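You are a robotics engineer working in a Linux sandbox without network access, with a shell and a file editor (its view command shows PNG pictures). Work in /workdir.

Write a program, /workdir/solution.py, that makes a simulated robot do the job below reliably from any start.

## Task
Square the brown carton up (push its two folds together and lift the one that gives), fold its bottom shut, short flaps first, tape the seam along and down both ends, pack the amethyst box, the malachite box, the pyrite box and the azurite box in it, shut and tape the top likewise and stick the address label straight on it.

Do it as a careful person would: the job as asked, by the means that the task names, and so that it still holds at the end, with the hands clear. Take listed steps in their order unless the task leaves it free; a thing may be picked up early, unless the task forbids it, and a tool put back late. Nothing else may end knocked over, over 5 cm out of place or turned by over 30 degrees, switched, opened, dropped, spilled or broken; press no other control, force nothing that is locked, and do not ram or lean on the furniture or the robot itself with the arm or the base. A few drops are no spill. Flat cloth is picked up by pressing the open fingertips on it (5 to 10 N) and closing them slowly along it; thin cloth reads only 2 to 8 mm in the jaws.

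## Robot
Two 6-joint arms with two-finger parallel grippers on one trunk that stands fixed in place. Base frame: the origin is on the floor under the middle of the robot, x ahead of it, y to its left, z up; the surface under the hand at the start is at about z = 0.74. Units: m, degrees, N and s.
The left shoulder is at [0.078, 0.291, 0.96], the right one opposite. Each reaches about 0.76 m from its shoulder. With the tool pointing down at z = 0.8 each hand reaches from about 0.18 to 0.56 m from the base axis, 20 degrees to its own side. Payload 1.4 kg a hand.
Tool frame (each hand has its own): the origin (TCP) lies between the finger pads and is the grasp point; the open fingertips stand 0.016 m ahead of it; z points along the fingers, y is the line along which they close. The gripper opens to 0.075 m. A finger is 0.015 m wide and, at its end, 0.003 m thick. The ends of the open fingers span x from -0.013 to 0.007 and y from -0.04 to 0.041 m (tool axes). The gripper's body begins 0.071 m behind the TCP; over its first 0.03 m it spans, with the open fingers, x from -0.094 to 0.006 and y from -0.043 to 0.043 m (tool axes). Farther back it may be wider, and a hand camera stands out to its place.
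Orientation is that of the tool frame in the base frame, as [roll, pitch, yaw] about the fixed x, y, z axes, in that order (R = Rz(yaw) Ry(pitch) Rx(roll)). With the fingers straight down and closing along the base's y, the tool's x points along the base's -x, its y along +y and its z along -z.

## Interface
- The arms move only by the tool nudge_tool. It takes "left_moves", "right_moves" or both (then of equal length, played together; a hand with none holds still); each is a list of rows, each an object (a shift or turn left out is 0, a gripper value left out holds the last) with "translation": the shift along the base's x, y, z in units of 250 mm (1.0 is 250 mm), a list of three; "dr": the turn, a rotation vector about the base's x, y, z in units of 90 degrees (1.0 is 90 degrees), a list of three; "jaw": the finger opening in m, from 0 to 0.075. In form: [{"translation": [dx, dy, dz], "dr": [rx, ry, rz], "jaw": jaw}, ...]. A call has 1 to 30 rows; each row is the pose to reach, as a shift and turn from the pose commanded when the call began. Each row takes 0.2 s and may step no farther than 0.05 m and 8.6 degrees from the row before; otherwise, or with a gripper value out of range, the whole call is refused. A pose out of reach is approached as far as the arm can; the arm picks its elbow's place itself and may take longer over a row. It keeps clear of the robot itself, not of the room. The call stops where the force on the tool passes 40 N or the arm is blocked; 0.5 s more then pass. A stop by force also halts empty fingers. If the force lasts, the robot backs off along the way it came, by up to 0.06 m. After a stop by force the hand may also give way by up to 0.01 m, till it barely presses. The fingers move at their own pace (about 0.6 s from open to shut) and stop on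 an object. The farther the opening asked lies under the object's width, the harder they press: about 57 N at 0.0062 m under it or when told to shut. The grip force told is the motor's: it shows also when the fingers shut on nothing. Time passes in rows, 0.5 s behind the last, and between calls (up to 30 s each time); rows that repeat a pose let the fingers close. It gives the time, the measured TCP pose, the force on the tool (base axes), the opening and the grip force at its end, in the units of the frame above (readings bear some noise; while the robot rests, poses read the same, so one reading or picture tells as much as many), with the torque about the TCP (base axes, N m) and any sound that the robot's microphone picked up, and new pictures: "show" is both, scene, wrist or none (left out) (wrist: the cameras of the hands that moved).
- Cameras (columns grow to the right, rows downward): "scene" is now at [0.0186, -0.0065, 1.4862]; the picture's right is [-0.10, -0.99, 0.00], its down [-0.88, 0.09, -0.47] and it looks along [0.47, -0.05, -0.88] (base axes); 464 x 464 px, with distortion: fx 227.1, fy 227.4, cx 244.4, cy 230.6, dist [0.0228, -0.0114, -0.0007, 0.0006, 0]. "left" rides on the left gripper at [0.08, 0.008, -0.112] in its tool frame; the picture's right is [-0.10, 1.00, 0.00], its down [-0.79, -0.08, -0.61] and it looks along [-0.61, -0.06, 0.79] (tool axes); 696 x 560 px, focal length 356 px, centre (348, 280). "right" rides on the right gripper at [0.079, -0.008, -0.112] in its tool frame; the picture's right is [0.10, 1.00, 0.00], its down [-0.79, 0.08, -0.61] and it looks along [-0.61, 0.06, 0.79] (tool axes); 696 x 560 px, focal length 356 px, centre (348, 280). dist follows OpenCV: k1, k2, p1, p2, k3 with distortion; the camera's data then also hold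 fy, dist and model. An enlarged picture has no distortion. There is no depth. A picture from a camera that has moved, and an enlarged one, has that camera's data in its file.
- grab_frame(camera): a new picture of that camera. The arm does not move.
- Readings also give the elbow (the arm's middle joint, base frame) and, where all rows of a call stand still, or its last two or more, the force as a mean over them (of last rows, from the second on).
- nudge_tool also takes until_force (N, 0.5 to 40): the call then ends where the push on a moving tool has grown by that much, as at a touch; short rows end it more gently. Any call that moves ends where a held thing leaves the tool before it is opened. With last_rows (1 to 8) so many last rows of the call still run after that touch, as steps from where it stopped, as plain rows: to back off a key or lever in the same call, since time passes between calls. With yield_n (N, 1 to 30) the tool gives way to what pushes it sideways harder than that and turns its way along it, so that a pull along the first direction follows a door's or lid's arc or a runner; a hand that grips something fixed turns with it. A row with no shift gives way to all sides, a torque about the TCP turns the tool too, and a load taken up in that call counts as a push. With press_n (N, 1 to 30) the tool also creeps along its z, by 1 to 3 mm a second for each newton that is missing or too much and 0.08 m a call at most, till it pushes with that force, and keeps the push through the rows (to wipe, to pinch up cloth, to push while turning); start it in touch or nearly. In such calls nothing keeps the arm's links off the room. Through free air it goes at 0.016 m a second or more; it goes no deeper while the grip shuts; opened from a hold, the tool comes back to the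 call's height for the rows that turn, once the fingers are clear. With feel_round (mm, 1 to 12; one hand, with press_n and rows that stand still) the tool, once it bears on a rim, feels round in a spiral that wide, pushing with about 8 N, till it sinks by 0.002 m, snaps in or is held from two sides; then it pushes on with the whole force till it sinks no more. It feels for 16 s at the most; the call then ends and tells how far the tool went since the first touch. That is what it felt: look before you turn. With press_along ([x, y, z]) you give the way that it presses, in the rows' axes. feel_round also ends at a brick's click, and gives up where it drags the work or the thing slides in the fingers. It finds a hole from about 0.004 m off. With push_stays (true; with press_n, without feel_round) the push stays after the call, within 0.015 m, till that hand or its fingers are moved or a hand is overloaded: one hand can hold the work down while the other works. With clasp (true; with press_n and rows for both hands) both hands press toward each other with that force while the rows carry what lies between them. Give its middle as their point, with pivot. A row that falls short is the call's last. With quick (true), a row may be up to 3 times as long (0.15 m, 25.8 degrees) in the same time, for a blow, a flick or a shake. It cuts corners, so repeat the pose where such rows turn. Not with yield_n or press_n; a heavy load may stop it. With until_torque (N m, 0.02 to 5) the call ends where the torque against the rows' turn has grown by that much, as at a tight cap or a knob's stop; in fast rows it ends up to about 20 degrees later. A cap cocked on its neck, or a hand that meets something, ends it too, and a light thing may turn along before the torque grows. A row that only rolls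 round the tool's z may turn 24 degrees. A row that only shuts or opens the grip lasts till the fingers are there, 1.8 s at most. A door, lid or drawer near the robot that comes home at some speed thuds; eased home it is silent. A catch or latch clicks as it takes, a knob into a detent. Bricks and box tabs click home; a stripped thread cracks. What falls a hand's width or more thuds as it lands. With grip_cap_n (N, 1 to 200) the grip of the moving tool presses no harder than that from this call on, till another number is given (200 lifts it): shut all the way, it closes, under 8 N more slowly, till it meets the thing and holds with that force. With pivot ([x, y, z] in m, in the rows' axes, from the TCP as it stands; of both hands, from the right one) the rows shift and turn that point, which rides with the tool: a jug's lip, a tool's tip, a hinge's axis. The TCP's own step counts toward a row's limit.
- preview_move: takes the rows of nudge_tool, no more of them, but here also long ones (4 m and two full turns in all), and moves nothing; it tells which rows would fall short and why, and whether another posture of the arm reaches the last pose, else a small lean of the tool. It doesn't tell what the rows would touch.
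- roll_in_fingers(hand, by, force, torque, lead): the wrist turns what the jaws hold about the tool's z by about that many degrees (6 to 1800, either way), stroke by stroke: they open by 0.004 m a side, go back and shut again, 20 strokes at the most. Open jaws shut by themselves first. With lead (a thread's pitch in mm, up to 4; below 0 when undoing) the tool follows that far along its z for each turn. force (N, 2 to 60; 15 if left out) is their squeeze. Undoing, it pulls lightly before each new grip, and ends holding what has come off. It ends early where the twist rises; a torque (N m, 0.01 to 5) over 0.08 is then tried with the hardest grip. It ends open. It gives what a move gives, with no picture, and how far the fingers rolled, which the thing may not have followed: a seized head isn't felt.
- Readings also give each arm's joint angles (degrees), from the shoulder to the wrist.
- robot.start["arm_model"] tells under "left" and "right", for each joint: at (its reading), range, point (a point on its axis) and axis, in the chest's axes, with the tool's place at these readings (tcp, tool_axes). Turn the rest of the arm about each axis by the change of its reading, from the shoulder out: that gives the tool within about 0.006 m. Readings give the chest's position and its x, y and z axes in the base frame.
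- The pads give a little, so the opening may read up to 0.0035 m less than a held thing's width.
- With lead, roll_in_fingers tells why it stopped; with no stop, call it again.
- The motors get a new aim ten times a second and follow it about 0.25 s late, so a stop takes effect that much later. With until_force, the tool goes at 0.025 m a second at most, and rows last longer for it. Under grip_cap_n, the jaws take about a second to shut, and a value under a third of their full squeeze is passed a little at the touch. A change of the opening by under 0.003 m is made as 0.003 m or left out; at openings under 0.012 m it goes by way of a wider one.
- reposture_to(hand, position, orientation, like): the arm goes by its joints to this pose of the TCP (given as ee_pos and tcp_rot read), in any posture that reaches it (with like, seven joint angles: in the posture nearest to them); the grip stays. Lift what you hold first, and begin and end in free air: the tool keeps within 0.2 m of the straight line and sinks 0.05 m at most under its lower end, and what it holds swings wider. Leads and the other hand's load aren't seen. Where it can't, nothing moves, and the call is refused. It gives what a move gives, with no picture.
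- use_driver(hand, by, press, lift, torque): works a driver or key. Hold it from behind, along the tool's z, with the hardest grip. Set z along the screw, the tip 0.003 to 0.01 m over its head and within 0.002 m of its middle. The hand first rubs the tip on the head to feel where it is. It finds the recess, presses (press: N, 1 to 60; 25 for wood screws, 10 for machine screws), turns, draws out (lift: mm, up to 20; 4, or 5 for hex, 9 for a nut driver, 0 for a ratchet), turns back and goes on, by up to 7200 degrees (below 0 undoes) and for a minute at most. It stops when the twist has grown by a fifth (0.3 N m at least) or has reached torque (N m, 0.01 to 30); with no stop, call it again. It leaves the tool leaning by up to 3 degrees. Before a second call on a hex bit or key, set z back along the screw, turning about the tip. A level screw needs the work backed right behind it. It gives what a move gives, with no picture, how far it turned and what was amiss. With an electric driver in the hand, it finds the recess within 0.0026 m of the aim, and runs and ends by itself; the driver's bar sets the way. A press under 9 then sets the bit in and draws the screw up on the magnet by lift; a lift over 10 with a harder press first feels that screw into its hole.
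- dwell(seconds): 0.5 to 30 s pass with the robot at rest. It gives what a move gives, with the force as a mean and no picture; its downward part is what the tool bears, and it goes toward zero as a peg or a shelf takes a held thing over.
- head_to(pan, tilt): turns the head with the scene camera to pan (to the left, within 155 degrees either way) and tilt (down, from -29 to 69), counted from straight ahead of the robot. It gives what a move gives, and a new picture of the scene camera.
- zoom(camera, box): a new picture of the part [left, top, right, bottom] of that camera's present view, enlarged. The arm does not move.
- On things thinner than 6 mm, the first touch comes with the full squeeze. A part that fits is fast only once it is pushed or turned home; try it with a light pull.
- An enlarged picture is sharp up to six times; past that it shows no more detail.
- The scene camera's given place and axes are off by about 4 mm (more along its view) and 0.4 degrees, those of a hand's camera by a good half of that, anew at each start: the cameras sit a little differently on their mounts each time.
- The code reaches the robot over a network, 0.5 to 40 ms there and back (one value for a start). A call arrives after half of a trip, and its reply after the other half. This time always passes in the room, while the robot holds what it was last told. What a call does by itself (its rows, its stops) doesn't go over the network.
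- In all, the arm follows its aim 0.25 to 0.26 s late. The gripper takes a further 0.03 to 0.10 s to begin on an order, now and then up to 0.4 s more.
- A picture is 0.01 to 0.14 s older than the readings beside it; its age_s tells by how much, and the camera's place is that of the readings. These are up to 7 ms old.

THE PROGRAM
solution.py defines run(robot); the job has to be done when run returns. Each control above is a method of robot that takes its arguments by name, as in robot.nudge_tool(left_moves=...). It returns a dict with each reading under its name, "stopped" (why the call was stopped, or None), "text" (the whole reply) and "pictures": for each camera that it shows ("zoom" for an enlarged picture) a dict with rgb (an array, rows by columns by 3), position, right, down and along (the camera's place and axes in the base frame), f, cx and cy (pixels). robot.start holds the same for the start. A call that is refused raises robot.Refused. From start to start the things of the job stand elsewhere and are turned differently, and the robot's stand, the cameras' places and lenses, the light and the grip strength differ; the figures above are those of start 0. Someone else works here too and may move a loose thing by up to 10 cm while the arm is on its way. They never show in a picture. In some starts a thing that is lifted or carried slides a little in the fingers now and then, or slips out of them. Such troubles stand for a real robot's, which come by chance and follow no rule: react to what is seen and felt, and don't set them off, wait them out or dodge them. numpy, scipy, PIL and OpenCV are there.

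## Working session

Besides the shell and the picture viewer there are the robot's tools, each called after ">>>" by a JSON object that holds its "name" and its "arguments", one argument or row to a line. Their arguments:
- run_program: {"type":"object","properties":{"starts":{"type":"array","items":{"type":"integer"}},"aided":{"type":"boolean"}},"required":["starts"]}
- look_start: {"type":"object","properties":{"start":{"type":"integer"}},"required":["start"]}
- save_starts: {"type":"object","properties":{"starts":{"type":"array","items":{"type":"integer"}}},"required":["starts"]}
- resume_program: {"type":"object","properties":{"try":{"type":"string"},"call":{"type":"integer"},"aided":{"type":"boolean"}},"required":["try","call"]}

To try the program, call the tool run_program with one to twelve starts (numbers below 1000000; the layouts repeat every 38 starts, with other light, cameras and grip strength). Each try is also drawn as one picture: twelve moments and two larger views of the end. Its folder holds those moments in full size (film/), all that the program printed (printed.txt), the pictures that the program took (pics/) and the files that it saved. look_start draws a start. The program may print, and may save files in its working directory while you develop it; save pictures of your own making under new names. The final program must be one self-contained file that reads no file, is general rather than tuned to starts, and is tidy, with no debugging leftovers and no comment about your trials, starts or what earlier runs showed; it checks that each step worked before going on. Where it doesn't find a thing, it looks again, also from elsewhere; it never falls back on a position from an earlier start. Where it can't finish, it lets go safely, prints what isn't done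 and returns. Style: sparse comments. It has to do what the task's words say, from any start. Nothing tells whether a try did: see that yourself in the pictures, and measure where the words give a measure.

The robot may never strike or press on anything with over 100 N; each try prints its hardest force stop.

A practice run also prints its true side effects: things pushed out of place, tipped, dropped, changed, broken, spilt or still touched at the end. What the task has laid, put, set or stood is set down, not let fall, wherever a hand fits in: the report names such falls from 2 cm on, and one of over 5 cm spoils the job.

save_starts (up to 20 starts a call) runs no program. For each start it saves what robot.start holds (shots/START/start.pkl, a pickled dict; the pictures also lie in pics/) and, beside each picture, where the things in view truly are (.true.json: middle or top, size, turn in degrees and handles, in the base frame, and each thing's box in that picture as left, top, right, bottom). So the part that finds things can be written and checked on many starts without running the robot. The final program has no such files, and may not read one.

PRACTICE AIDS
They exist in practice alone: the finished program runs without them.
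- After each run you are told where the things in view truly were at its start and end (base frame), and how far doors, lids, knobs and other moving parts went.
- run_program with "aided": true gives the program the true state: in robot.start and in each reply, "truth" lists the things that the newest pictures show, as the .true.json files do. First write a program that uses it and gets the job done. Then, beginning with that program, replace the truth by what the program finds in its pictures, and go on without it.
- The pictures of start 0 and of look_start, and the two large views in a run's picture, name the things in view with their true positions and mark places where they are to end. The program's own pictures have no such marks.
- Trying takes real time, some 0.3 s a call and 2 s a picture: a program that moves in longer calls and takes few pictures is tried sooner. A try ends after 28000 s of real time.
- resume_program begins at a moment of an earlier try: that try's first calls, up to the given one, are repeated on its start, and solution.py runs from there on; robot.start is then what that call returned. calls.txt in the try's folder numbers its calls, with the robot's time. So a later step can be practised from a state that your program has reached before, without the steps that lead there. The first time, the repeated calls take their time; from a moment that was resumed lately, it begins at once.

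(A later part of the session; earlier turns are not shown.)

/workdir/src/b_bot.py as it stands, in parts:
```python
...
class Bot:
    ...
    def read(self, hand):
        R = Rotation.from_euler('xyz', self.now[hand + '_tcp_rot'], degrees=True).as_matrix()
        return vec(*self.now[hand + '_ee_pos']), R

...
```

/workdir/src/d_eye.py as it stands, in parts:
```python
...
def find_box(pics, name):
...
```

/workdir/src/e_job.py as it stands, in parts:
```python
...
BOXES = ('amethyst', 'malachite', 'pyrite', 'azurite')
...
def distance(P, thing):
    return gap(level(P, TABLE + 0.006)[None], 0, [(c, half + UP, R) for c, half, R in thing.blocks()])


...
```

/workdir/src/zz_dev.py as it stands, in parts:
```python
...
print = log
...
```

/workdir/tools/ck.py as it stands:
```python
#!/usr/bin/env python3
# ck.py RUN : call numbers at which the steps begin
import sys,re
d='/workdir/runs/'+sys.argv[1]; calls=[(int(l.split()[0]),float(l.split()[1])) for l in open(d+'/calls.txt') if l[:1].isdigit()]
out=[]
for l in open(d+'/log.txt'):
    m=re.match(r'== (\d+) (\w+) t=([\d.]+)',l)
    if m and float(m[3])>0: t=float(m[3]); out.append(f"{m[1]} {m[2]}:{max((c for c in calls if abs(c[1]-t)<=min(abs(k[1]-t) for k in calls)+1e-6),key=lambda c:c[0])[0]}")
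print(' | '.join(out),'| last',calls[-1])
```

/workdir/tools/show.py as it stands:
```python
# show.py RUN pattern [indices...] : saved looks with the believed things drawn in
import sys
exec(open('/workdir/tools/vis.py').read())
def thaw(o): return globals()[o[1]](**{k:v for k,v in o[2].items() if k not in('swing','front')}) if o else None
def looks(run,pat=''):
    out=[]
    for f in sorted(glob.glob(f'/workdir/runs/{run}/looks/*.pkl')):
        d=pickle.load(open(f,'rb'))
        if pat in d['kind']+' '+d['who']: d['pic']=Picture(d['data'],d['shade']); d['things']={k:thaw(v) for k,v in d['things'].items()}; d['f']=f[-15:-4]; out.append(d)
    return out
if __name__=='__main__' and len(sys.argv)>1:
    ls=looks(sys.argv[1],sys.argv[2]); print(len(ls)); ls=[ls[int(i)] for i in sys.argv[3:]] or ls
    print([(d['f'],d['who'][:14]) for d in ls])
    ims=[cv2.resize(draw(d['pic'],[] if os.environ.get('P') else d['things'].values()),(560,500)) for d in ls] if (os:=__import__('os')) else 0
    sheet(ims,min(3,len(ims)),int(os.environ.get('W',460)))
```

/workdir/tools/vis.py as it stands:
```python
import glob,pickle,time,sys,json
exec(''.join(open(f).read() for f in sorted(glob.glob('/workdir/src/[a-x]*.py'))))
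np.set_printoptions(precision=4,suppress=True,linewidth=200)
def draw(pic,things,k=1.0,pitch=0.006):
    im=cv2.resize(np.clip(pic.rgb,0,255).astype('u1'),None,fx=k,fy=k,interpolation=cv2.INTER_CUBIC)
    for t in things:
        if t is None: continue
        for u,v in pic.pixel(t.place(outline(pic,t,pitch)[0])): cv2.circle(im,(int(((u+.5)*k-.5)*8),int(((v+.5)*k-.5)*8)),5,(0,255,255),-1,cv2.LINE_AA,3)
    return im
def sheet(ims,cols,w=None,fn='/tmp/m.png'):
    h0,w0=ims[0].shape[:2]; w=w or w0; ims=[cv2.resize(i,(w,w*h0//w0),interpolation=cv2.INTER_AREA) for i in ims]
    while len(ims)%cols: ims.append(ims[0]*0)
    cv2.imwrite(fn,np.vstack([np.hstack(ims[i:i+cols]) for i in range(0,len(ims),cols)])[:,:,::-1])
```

```bash
cd /workdir && for r in "093_start14 1013 1046" "093_start33 352 375" "092_start8 455 500"; do set -- $r; echo "## $1"; awk -v a=$2 -v b=$3 '$1>=a && $1<=b' runs/$1/moves.txt | sed 's/ y[-0-9]* t[0-9]* W.*T[-?0-9/]*//' | cut -c1-170 | head -34; done; for r in 093_start7 093_start10 093_start17 090_start8 086_start20; do echo "## $r"; grep -m1 -n -B7 -A1 "draw_back\|let_go_safely" runs/$r/moves.txt | sed 's/ y[-0-9]* t[0-9]* W.*T[-?0-9/]*//' | cut -c1-150; done
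```

```text
## 093_start14
1013 travel<travel<park<fold_long_f l[134 485 926] e[3 -3 -5] w20 r[135 -484 938] e[-1 2 8] w20   
1014 travel<travel<park<tape_end l[134 485 926] e[4 -3 -5] w20   
1018 travel<travel<take_gun<tape_en r[459 -580 820] e[-4 1 5] w60   
1018 settle<take_gun<tape_end r[465 -582 815] e[1 -1 1] w60   
1020 take_gun<tape_end r[467 -574 769] e[2 -2 2] w60   
1020 settle<take_gun<tape_end r[466 -570 766] e[2 2 -1] w60   
1022 take_gun<tape_end r[468 -570 743] e[3 2 1] w60   
1024 grip<take_gun<tape_end r[469 -570 744] e[4 2 2] w22   
1025 take_gun<tape_end r[467 -565 767] e[-10 4 -27] w22 R[404 218 -55]  
1031 travel<travel<stroke<tape_end r[423 -330 1082] e[-4 1 -41] w22 R[211 5 49] C[396 -72 790] 
1033 stroke<tape_end r[427 -290 1022] e[1 1 -23] w23 R[174 26 -11] C[396 -72 790] 
1034 travel<travel<stroke<tape_end l[138 486 928] e[0 0 0] w75 R[175 36 -1] C[394 -42 790] 
1034 draw_back<try_to<let_go_safely l[139 486 932] e[1 0 -1] w75  C[394 -42 790] 
1036 draw_back<try_to<let_go_safely l[135 480 980] e[1 1 -3] w75  C[394 -42 790] 
1037 draw_back<try_to<let_go_safely l[133 480 1021] e[-2 1 -1] w75  C[394 -42 790] 
1038 draw_back<try_to<let_go_safely r[429 -291 1033] e[-0 -1 -4] w0  C[394 -42 790] 
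1041 travel<travel<park<try_to<let_ l[128 491 933] e[-3 3 2] w75 r[138 -488 927] e[1 -1 -4] w0   
1042 settle<try_to<let_go_safely<re l[130 487 930] e[-1 -1 -1] w75 r[136 -486 930] e[-0 1 -1] w0   
1043 travel<travel<park<look_round< l[130 487 930] e[-1 -1 -1] w75 r[136 -486 930] e[-0 1 -1] w0   
## 093_start33
352 settle<try_to<let_go_safely<re l[149 500 931] e[-0 -0 1] w35 r[150 -483 931] e[-2 2 -0] w60   
356 travel<travel<park<look_round< l[149 500 931] e[-0 -0 0] w35 r[150 -483 931] e[-2 2 -0] w60   
357 travel<travel<park<tape_end l[149 500 931] e[-0 -0 0] w35   
361 travel<travel<take_gun<tape_en r[508 -480 816] e[-5 3 1] w60  C[401 -72 859] 
362 settle<take_gun<tape_end r[514 -483 815] e[1 -1 0] w60  C[401 -72 859] 
363 take_gun<tape_end r[515 -492 776] e[1 2 -1] w60  C[401 -72 859] 
364 settle<take_gun<tape_end r[515 -497 777] e[1 -2 0] w60  C[401 -72 859] 
365 take_gun<tape_end r[515 -497 754] e[2 -2 2] w60  C[401 -72 859] 
367 grip<take_gun<tape_end r[515 -497 753] e[2 -3 1] w22  C[401 -72 859] 
368 take_gun<tape_end r[515 -496 778] e[-13 -4 -25] w22 R[303 277 -114] C[401 -72 859] 
372 travel<travel<stroke<tape_end r[508 -390 1064] e[0 0 0] w0 R[141 86 65] C[401 -72 859] 
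373 draw_back<try_to<let_go_safely l[149 500 934] e[0 0 -2] w35  C[401 -72 859] 
374 draw_back<try_to<let_go_safely l[145 493 984] e[-0 -0 -2] w35  C[401 -72 859] 
## 092_start8
455 stroke<tape_end l[398 -66 914] e[38 -44 83] w38 R[167 1 -33] C[395 -90 859] 
456 stroke<tape_end r[425 -296 1155] e[-3 1 -43] w22 R[160 3 54] C[395 -90 859] 
458 find_bias<stroke<tape_end r[412 -165 1152] e[-2 2 -36] w22 R[27 -6 51] C[395 -90 859] 
459 find_bias<stroke<tape_end r[413 -165 1147] e[-1 1 -34] w22 R[27 -4 47] C[395 -90 859] 
460 find_bias<stroke<tape_end r[412 -166 1138] e[-2 0 -35] w22 R[29 -7 38] C[395 -90 859] 
460 find_bias<stroke<tape_end r[412 -165 1131] e[-3 1 -35] w22 R[27 -7 31] C[395 -90 859] 
461 find_bias<stroke<tape_end r[412 -166 1124] e[-3 0 -36] w22 R[29 -7 23] C[395 -90 859] 
462 find_bias<stroke<tape_end r[412 -165 1117] e[-3 1 -36] w22 R[28 -7 17] C[395 -90 859] 
462 find_bias<stroke<tape_end r[411 -165 1110] e[-4 1 -36] w22 R[28 -7 10] C[395 -90 859] 
463 find_bias<stroke<tape_end r[413 -165 1110] e[-3 0 -29] w22 R[26 -2 10] C[395 -90 859] 
464 find_bias<stroke<tape_end r[414 -164 1109] e[-2 2 -24] w22 R[22 3 9] C[395 -90 859] 
466 find_bias<stroke<tape_end r[426 -304 1137] e[-3 4 -39] w22 R[167 4 37] C[395 -90 859] 
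468 stroke<tape_end r[428 -269 1109] e[0 0 0] w0 R[133 31 8] C[396 -91 859] 
471 draw_back<try_to<let_go_safely l[439 -115 1011] e[36 -43 82] w38  C[396 -91 859] 
472 draw_back<try_to<let_go_safely l[440 -87 1046] e[39 -46 78] w38  C[396 -91 859] 
474 draw_back<try_to<let_go_safely l[438 -84 1092] e[37 -44 84] w38  C[396 -91 859] 
474 draw_back<try_to<let_go_safely r[428 -269 1112] e[-0 0 -1] w0  C[396 -91 859] 
479 travel<travel<park<try_to<let_ l[196 453 1015] e[43 -43 82] w38 r[150 -485 932] e[-1 0 1] w0   
480 travel<travel<park<look_round< l[196 453 1015] e[43 -43 82] w38 r[150 -485 932] e[-1 0 1] w0   
482 travel<travel<park<tape_end l[196 453 1015] e[43 -43 82] w38   
486 travel<travel<take_gun<move_gu r[515 -593 877] e[0 0 0] w60   
488 draw_back<try_to<let_go_safely l[236 410 1107] e[38 -45 84] w38   
489 draw_back<try_to<let_go_safely r[516 -593 882] e[1 0 -0] w60   
492 travel<travel<park<try_to<let_ l[192 451 1016] e[39 -45 83] w38 r[152 -485 929] e[1 0 -1] w60  C[396 -91 859] 
494 travel<travel<park<look_round< l[192 451 1016] e[39 -45 83] w38 r[152 -485 929] e[1 -0 -2] w60  C[396 -91 859] 
495 travel<travel<park<tape_end l[192 451 1016] e[39 -45 83] w38  C[396 -91 859] 
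499 travel<travel<take_gun<move_gu r[503 -594 880] e[0 0 0] w60   
## 093_start7
23-63 settle<take_box<clear_boxes<co r[612 -38 817] e[3 2 1] w68  C[460 -134 746] W2 B0/-0/0/0 T?/-0/?/0 
24-66 take_box<clear_boxes<come_to_f r[630 -40 795] e[1 3 0] w68  C[460 -134 746] W2 B0/-0/0/0 T?/-0/?/0 
25-67 settle<take_box<clear_boxes<co r[631 -43 794] e[2 -0 -1] w68  C[460 -134 746] W2 B0/-0/0/0 T?/-0/?/0 
26-68 take_box<clear_boxes<come_to_f r[640 -47 769] e[1 -3 0] w68  C[460 -134 746] W2 B0/-0/0/0 T?/-0/?/0 
27-69 settle<take_box<clear_boxes<co r[642 -42 770] e[2 1 0] w68  C[460 -134 746] W2 B0/-0/0/0 T?/-0/?/0 
28-72 grip<take_box<clear_boxes<come r[643 -43 770] e[3 0 1] w52  C[460 -134 746] W2 B0/-0/0/0 T?/-0/?/0 
29-75 take_box<clear_boxes<come_to_f r[619 -45 813] e[0 0 0] w21  C[460 -134 746] W2 B0/-0/0/0 T?/-0/?/0 
30:76 draw_back<try_to<let_go_safely l[143 489 934] e[-1 -1 -1] w66  C[460 -134 746] W2 B0/-0/0/0 T?/-0/?/0 
31-77 draw_back<try_to<let_go_safely l[140 483 982] e[-1 -1 -2] w66  C[460 -134 746] W2 B0/-0/0/0 T?/-0/?/0 
## 093_start10
7-32 travel<travel<take_box<clear_b l[521 70 818] e[-1 -0 2] w68  C[487 -209 746] 
8-34 take_box<clear_boxes<come_to_f l[525 69 793] e[-0 -0 2] w68  C[487 -209 746] 
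9-36 take_box<clear_boxes<come_to_f l[529 67 767] e[1 -1 4] w68  C[487 -209 746] 
10-36 settle<take_box<clear_boxes<co l[528 68 764] e[-0 -1 0] w68  C[487 -209 746] 
11-40 grip<take_box<clear_boxes<come l[528 68 762] e[-1 -0 -2] w48  C[487 -209 746] 
12-41 take_box<clear_boxes<come_to_f l[516 72 802] e[-6 2 -15] w48  C[487 -209 746] 
13-44 travel<travel<put_box<clear_bo l[514 98 855] e[0 0 0] w16  C[487 -209 746] 
14:45 draw_back<try_to<let_go_safely l[514 98 856] e[-0 1 -4] w0  C[487 -209 746] 
15-46 draw_back<try_to<let_go_safely l[506 100 903] e[-1 -0 -6] w0  C[487 -209 746] 
## 093_start17
9-35 settle<take_box<clear_boxes<co r[349 206 817] e[-1 1 0] w68  C[316 -57 746] 
10-38 take_box<clear_boxes<come_to_f r[353 217 788] e[1 0 -1] w68  C[316 -57 746] 
11-39 take_box<clear_boxes<come_to_f r[355 223 766] e[1 1 4] w68  C[316 -57 746] 
12-40 settle<take_box<clear_boxes<co r[355 224 766] e[1 2 4] w68  C[316 -57 746] 
13-43 grip<take_box<clear_boxes<come r[356 224 767] e[2 2 5] w52  C[316 -57 746] 
14-44 take_box<clear_boxes<come_to_f r[348 208 798] e[-2 -3 -17] w49  C[316 -57 746] 
15-47 travel<travel<put_box<clear_bo r[419 153 832] e[0 0 0] w29  C[316 -57 746] 
16:48 draw_back<try_to<let_go_safely l[149 483 934] e[-1 -1 -2] w0  C[316 -57 746] 
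17-50 draw_back<try_to<let_go_safely l[145 477 983] e[-0 -1 -2] w0  C[316 -57 746] 
## 090_start8
## 086_start20
```

```bash
cd /workdir && for s in 2 8 14 21 33 34 5; do echo "## $s"; grep -A1 "travel<travel<stroke<tape_end r" runs/093_start$s/moves.txt | grep -v "^--" | sed 's/ y[-0-9]* t[0-9]* W.*T[-?0-9/]*//; s/C\[.*//' | cut -c1-120 | paste - - | sed 's/travel<travel<stroke<tape_end//; s/stroke<tape_end//'; done; python3 tools/ck.py 093_start14; ls runs/093_start14/film; cat > /tmp/q.py <<'EOF'
import sys; sys.argv=sys.argv[:1]
exec(open('/workdir/tools/show.py').read())
ls=[d for d in looks('093_start14') if 1015<d['now']['t']<1046]
print([(d['f'],d['kind'],d['who'][:20]) for d in ls])
sheet([cv2.resize(draw(d['pic'],[]),(560,500)) for d in ls[:6]],3,500)
EOF
python3 /tmp/q.py
```

```text
## 2
285  r[475 -303 1153] e[-4 -0 -42] w22 R[212 4 52] 	286  r[474 -263 1074] e[-9 -2 -42] w22 R[173 4 -27] 
425  r[468 -302 1155] e[-2 -0 -39] w22 R[208 4 55] 	426  r[466 -260 1075] e[-7 0 -39] w22 R[168 2 -25] 
877  r[483 -302 1086] e[-7 -4 -42] w22 R[214 4 53] 	879  r[480 -260 1006] e[-12 -4 -40] w22 R[173 3 -26] 
1023  r[480 -303 1084] e[-7 -5 -44] w22 R[214 5 51] 	1024  r[478 -261 1005] e[-12 -3 -41] w22 R[171 4 -27] 
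## 8
320  r[404 -328 1149] e[-5 0 -42] w22 R[210 1 49] 	322  r[407 -286 1070] e[-8 1 -42] w22 R[170 0 -30] 
466  r[418 -332 1150] e[-5 1 -42] w22 R[208 2 49] 	467  r[415 -291 1068] e[-10 1 -46] w22 R[168 -1 -33] 
895  r[412 -333 1084] e[-7 2 -39] w22 R[208 2 52] 	896  r[410 -292 1004] e[-12 2 -40] w22 R[168 -0 -28] 
1043  r[425 -335 1080] e[-7 -2 -44] w22 R[211 3 48] 	1044  r[422 -293 1001] e[-12 -1 -43] w22 R[170 2 -31] 
## 14
351  r[389 -330 1149] e[-9 2 -43] w22 R[207 -1 49] 	352  r[393 -290 1064] e[-8 2 -48] w22 R[167 -1 -36] 
495  r[404 -324 1153] e[-4 2 -38] w22 R[208 3 52] 	496  r[397 -284 1067] e[-10 2 -45] w22 R[169 -1 -33] 
1031  r[423 -330 1082] e[-4 1 -41] w22 R[211 5 49] 	1033  r[427 -290 1022] e[1 1 -23] w23 R[174 26 -11] 
## 21
434  r[401 -383 1153] e[-4 -4 -36] w22 R[216 4 52] 	436  r[404 -341 1071] e[-8 -1 -42] w22 R[173 3 -30] 
563  r[433 -384 1152] e[-3 -0 -37] w22 R[213 4 51] 	565  r[429 -340 1074] e[-8 4 -38] w22 R[170 1 -27] 
1002  r[426 -379 1083] e[-5 -1 -39] w22 R[214 4 50] 	1003  r[425 -338 1007] e[-10 1 -36] w22 R[173 4 -26] 
1143  r[419 -381 1085] e[-6 -4 -36] w22 R[215 5 53] 	1145  r[418 -339 1007] e[-9 -2 -36] w22 R[173 6 -26] 
## 33
274  r[414 -334 1149] e[-5 -1 -43] w22 R[211 -1 49] 	276  r[412 -290 1072] e[-9 -1 -41] w22 R[171 0 -29] 
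372  r[508 -390 1064] e[0 0 0] w0 R[141 86 65] 	373 draw_back<try_to<let_go_safely l[149 500 934] e[0 0 -2] w35  
442  r[413 -333 1154] e[-5 -1 -38] w22 R[211 2 53] 	444  r[415 -293 1072] e[-7 -1 -41] w22 R[172 2 -29] 
562  r[423 -317 1154] e[0 -1 -38] w22 R[211 7 54] 	564  r[422 -275 1074] e[-5 -0 -39] w22 R[170 4 -26] 
992  r[415 -332 1086] e[-5 -2 -38] w22 R[212 4 54] 	993  r[418 -291 1005] e[-9 -2 -39] w22 R[171 2 -27] 
1114  r[442 -313 1082] e[-5 -1 -42] w22 R[213 3 49] 	1116  r[438 -272 1003] e[-10 -1 -41] w22 R[172 3 -29] 
1265  r[393 -332 1085] e[-5 -0 -39] w22 R[211 5 52] 	1266  r[397 -292 1005] e[-8 -2 -39] w22 R[172 5 -28] 
## 34
291  r[462 -341 1154] e[-2 -2 -39] w22 R[213 6 54] 	292  r[459 -299 1073] e[-7 -1 -42] w22 R[171 6 -28] 
416  r[474 -324 1154] e[-0 2 -40] w22 R[207 8 54] 	417  r[470 -283 1076] e[-6 2 -40] w22 R[167 7 -25] 
823  r[494 -332 1083] e[-7 -1 -43] w22 R[211 3 51] 	825  r[490 -287 1006] e[-10 3 -40] w22 R[166 5 -26] 
967  r[477 -330 1084] e[-6 1 -41] w22 R[208 4 52] 	968  r[472 -289 1006] e[-12 1 -39] w22 R[168 1 -26] 
## 5
302  r[381 -368 1149] e[-5 -2 -40] w22 R[213 2 49] 	303  r[383 -325 1067] e[-9 0 -45] w22 R[170 -1 -33] 
428  r[384 -384 1149] e[-4 2 -37] w22 R[210 1 48] 	430  r[384 -343 1068] e[-8 4 -42] w22 R[169 -0 -32] 
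906  r[362 -371 1083] e[-7 1 -38] w22 R[211 2 50] 	907  r[365 -331 998] e[-10 1 -45] w22 R[169 -1 -34] 
1040  r[403 -365 1083] e[-5 3 -36] w22 R[210 3 50] 	1041  r[396 -325 1001] e[-9 3 -41] w22 R[171 2 -32] 
1 calibrate:3 | 2 square_up:16 | 3 stand_up:92 | 4 fold_short_flaps:107 | 5 fold_long_flaps:128 | 6 tape_end:146 | 7 turn_round:223 | 8 tape_end:243 | 9 turn_upright:297 | 10 pack:326 | 11 fold_short_flaps:465 | 12 fold_long_flaps:495 | 13 tape_end:543 | last (659, 1101.9)
00_0s.png
01_54s.png
02_102s.png
03_180s.png
04_287s.png
05_445s.png
06_683s.png
07_842s.png
08_1044s.png
09_1061s.png
10_1077s.png
11_1102s.png
[('01018.4_099', 'right', 'take_gun<tape_end'), ('01031.2_100', 'scene', 'see_carton<stroke<ta'), ('01032.8_101', 'scene', 'stroke<tape_end'), ('01041.9_102', 'scene', 'see_carton<recognise'), ('01042.8_103', 'scene', 'search<look_round<re'), ('01042.8_104', 'scene', 'search<look_round<re'), ('01042.8_105', 'scene', 'search<look_round<re'), ('01044.4_106', 'scene', 'search<look_round<re'), ('01044.4_107', 'scene', 'search<look_round<re'), ('01044.4_108', 'scene', 'search<look_round<re'), ('01044.4_109', 'scene', 'search<look_round<re')]
```

View /tmp/m.png

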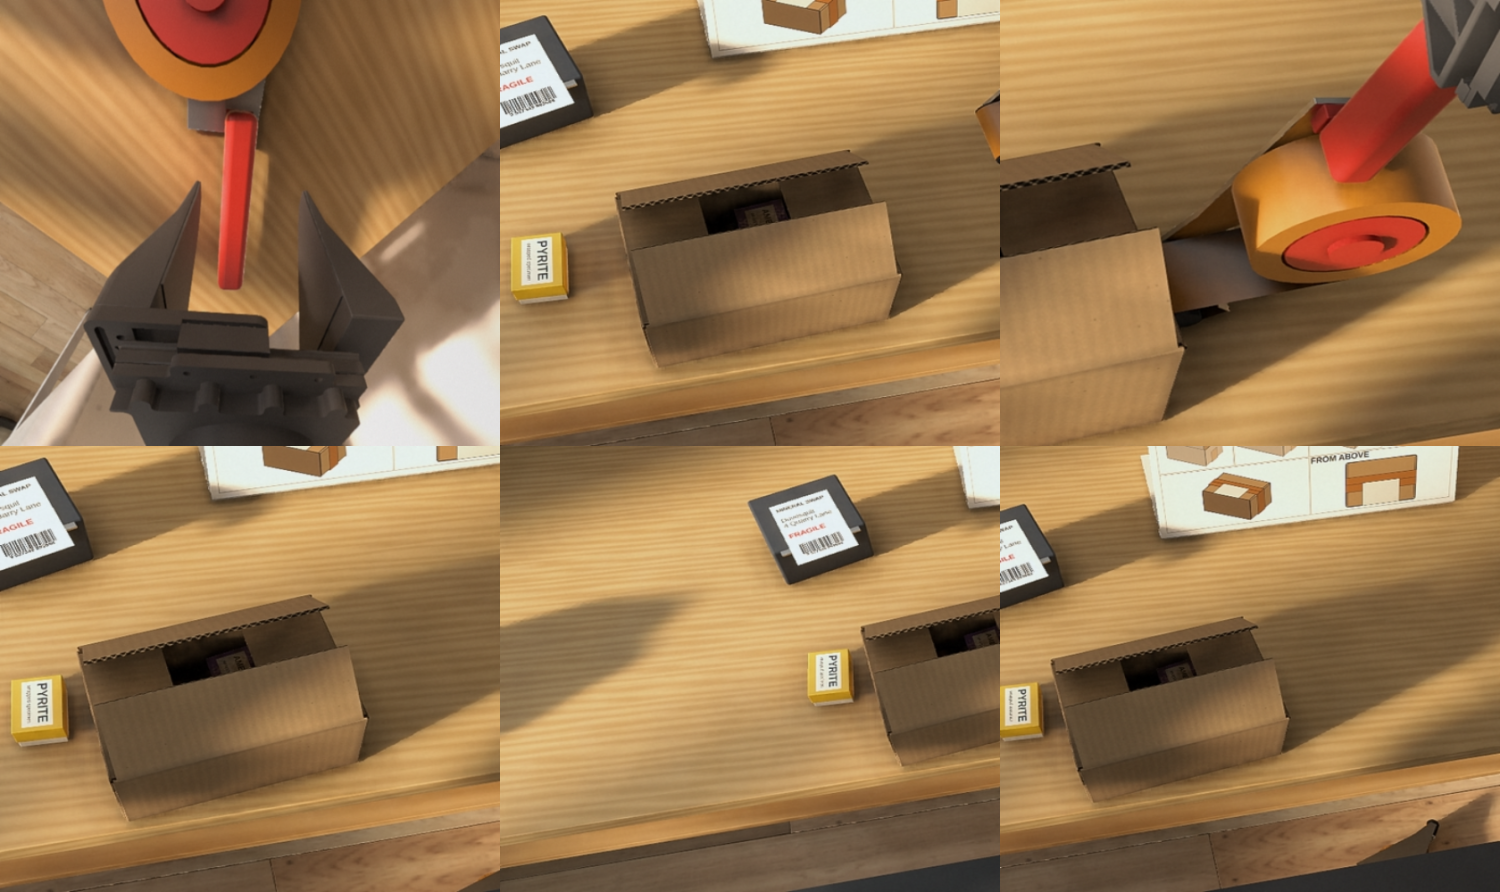

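```bash
cd /workdir; grep -H -E "twist|stuck|   plan|   label" runs/09[0-3]_start*/log.txt | sed 's/runs.//; s/.log.txt//' | awk -F: '{a[$1]=a[$1] $2} END{for(k in a) print k, a[k]}' | sort | cut -c1-230; cat > /tmp/q.py <<'EOF'
import sys; sys.argv=sys.argv[:1]
exec(open('/workdir/tools/show.py').read())
best_fit=lambda tries,least: max(tries,key=lambda t:t[1],default=(None,0))
for s in (2,5,8,14,21,33,34):
    ls=[d for d in looks(f'093_start{s}','scene') if d['things']['carton'] is not None and d['things']['carton'].stance=='upright' and ('search' in d['who'] or 'pack' in d['who'] or 'find<' in d['who'])]
    out=[]
    for d in ls[:40]:
        for n in BOXES:
            if d['things'].get(n) is None:
                b,sc=find_box([d['pic']],n)
                if b is not None: out.append(f"{d['now']['t']:.0f}{n[:3]} {sc:.2f} d{1000*distance(b.centre,d['things']['carton']):.0f}")
    print(s,len(ls),out,flush=True)
EOF
python3 /tmp/q.py
```

```text
091_start4    label 0.87 [5 2 -5] 0   stuck ('[40 1 27]', -91)
092_start21    label 0.73 [-7 8 11] 2   twist 9.1   stuck ('[-6 -11 27]', 78)   stuck ('[-6 -11 27]', 78)   stuck ('[-6 -11 27]', 78)   stuck ('[-6 -11 27]', 78)   stuck ('[-6 -11 27]', 78)
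093_start2    plan [451 -39 0] 3 1   label 0.82 [-6 2 2] 1   twist -2.2   stuck ('[16 -5 27]', -92)
093_start21    plan [389 -116 0] 3 1   label 0.73 [-25 14 20] 1   plan [390 -116 0] 3 1   label 0.81 [-9 12 12] 1   twist -2.1   stuck ('[22 -13 27]', -90)
093_start33    plan [397 -69 0] -4 1   label 0.71 [-1 12 23] 5   twist -2.4   stuck ('[25 -9 27]', 90)
093_start34    plan [440 -120 0] 0 1   label 0.73 [-8 -1 15] 0   twist 3.9   stuck ('[23 -6 27]', 90)
093_start5    plan [340 -110 0] 20 -1   label 0.8 [-15 9 13] 2   plan [340 -110 0] 20 -1   label 0.8 [-14 9 12] 2   plan [340 -110 0] 20 -1   label 0.81 [-15 9 13] 2   plan [340 -110 0] 20 -1   label 0.79 [-15 9 13] 2   plan [340 
093_start8    plan [398 -72 0] 2 1   label 0.77 [3 8 4] 3   twist -2.8   stuck ('[16 4 27]', -90)
2 13 ['693ame 0.67 d-30', '735ame 0.70 d-30', '735azu 0.79 d-29']
5 31 ['712mal 0.71 d-34', '756mal 0.78 d-42']
8 13 ['734ame 0.72 d-34', '781ame 0.78 d-34', '781pyr 0.80 d-35']
14 63 ['768ame 0.71 d-35', '808ame 0.72 d-35', '833ame 0.70 d-36', '858ame 0.72 d-36', '884ame 0.36 d-32', '884pyr 0.79 d73', '884ame 0.72 d-36', '884pyr 0.80 d73', '885ame 0.72 d-36', '885pyr 0.79 d73', '885ame 0.45 d-37', '885pyr 0.79 d74', '885ame 0.73 d-35', '885pyr 0.80 d74', '1043pyr 0.79 d47', '1043pyr 0.81 d47', '1044pyr 0.79 d42', '1044pyr 0.81 d42', '1046pyr 0.78 d52', '1046pyr 0.78 d52', '1058pyr 0.79 d48', '1058pyr 0.81 d48', '1060pyr 0.80 d43', '1060pyr 0.80 d43', '1061pyr 0.77 d53', '1061pyr 0.79 d53']
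21 17 ['844pyr 0.64 d-33', '888ame 0.77 d-29', '888pyr 0.71 d-31']
33 16 ['835mal 0.71 d-32', '879mal 0.74 d-22', '879azu 0.77 d-17']
34 13 ['663mal 0.66 d-31', '707mal 0.67 d-17', '707pyr 0.52 d-10']
```

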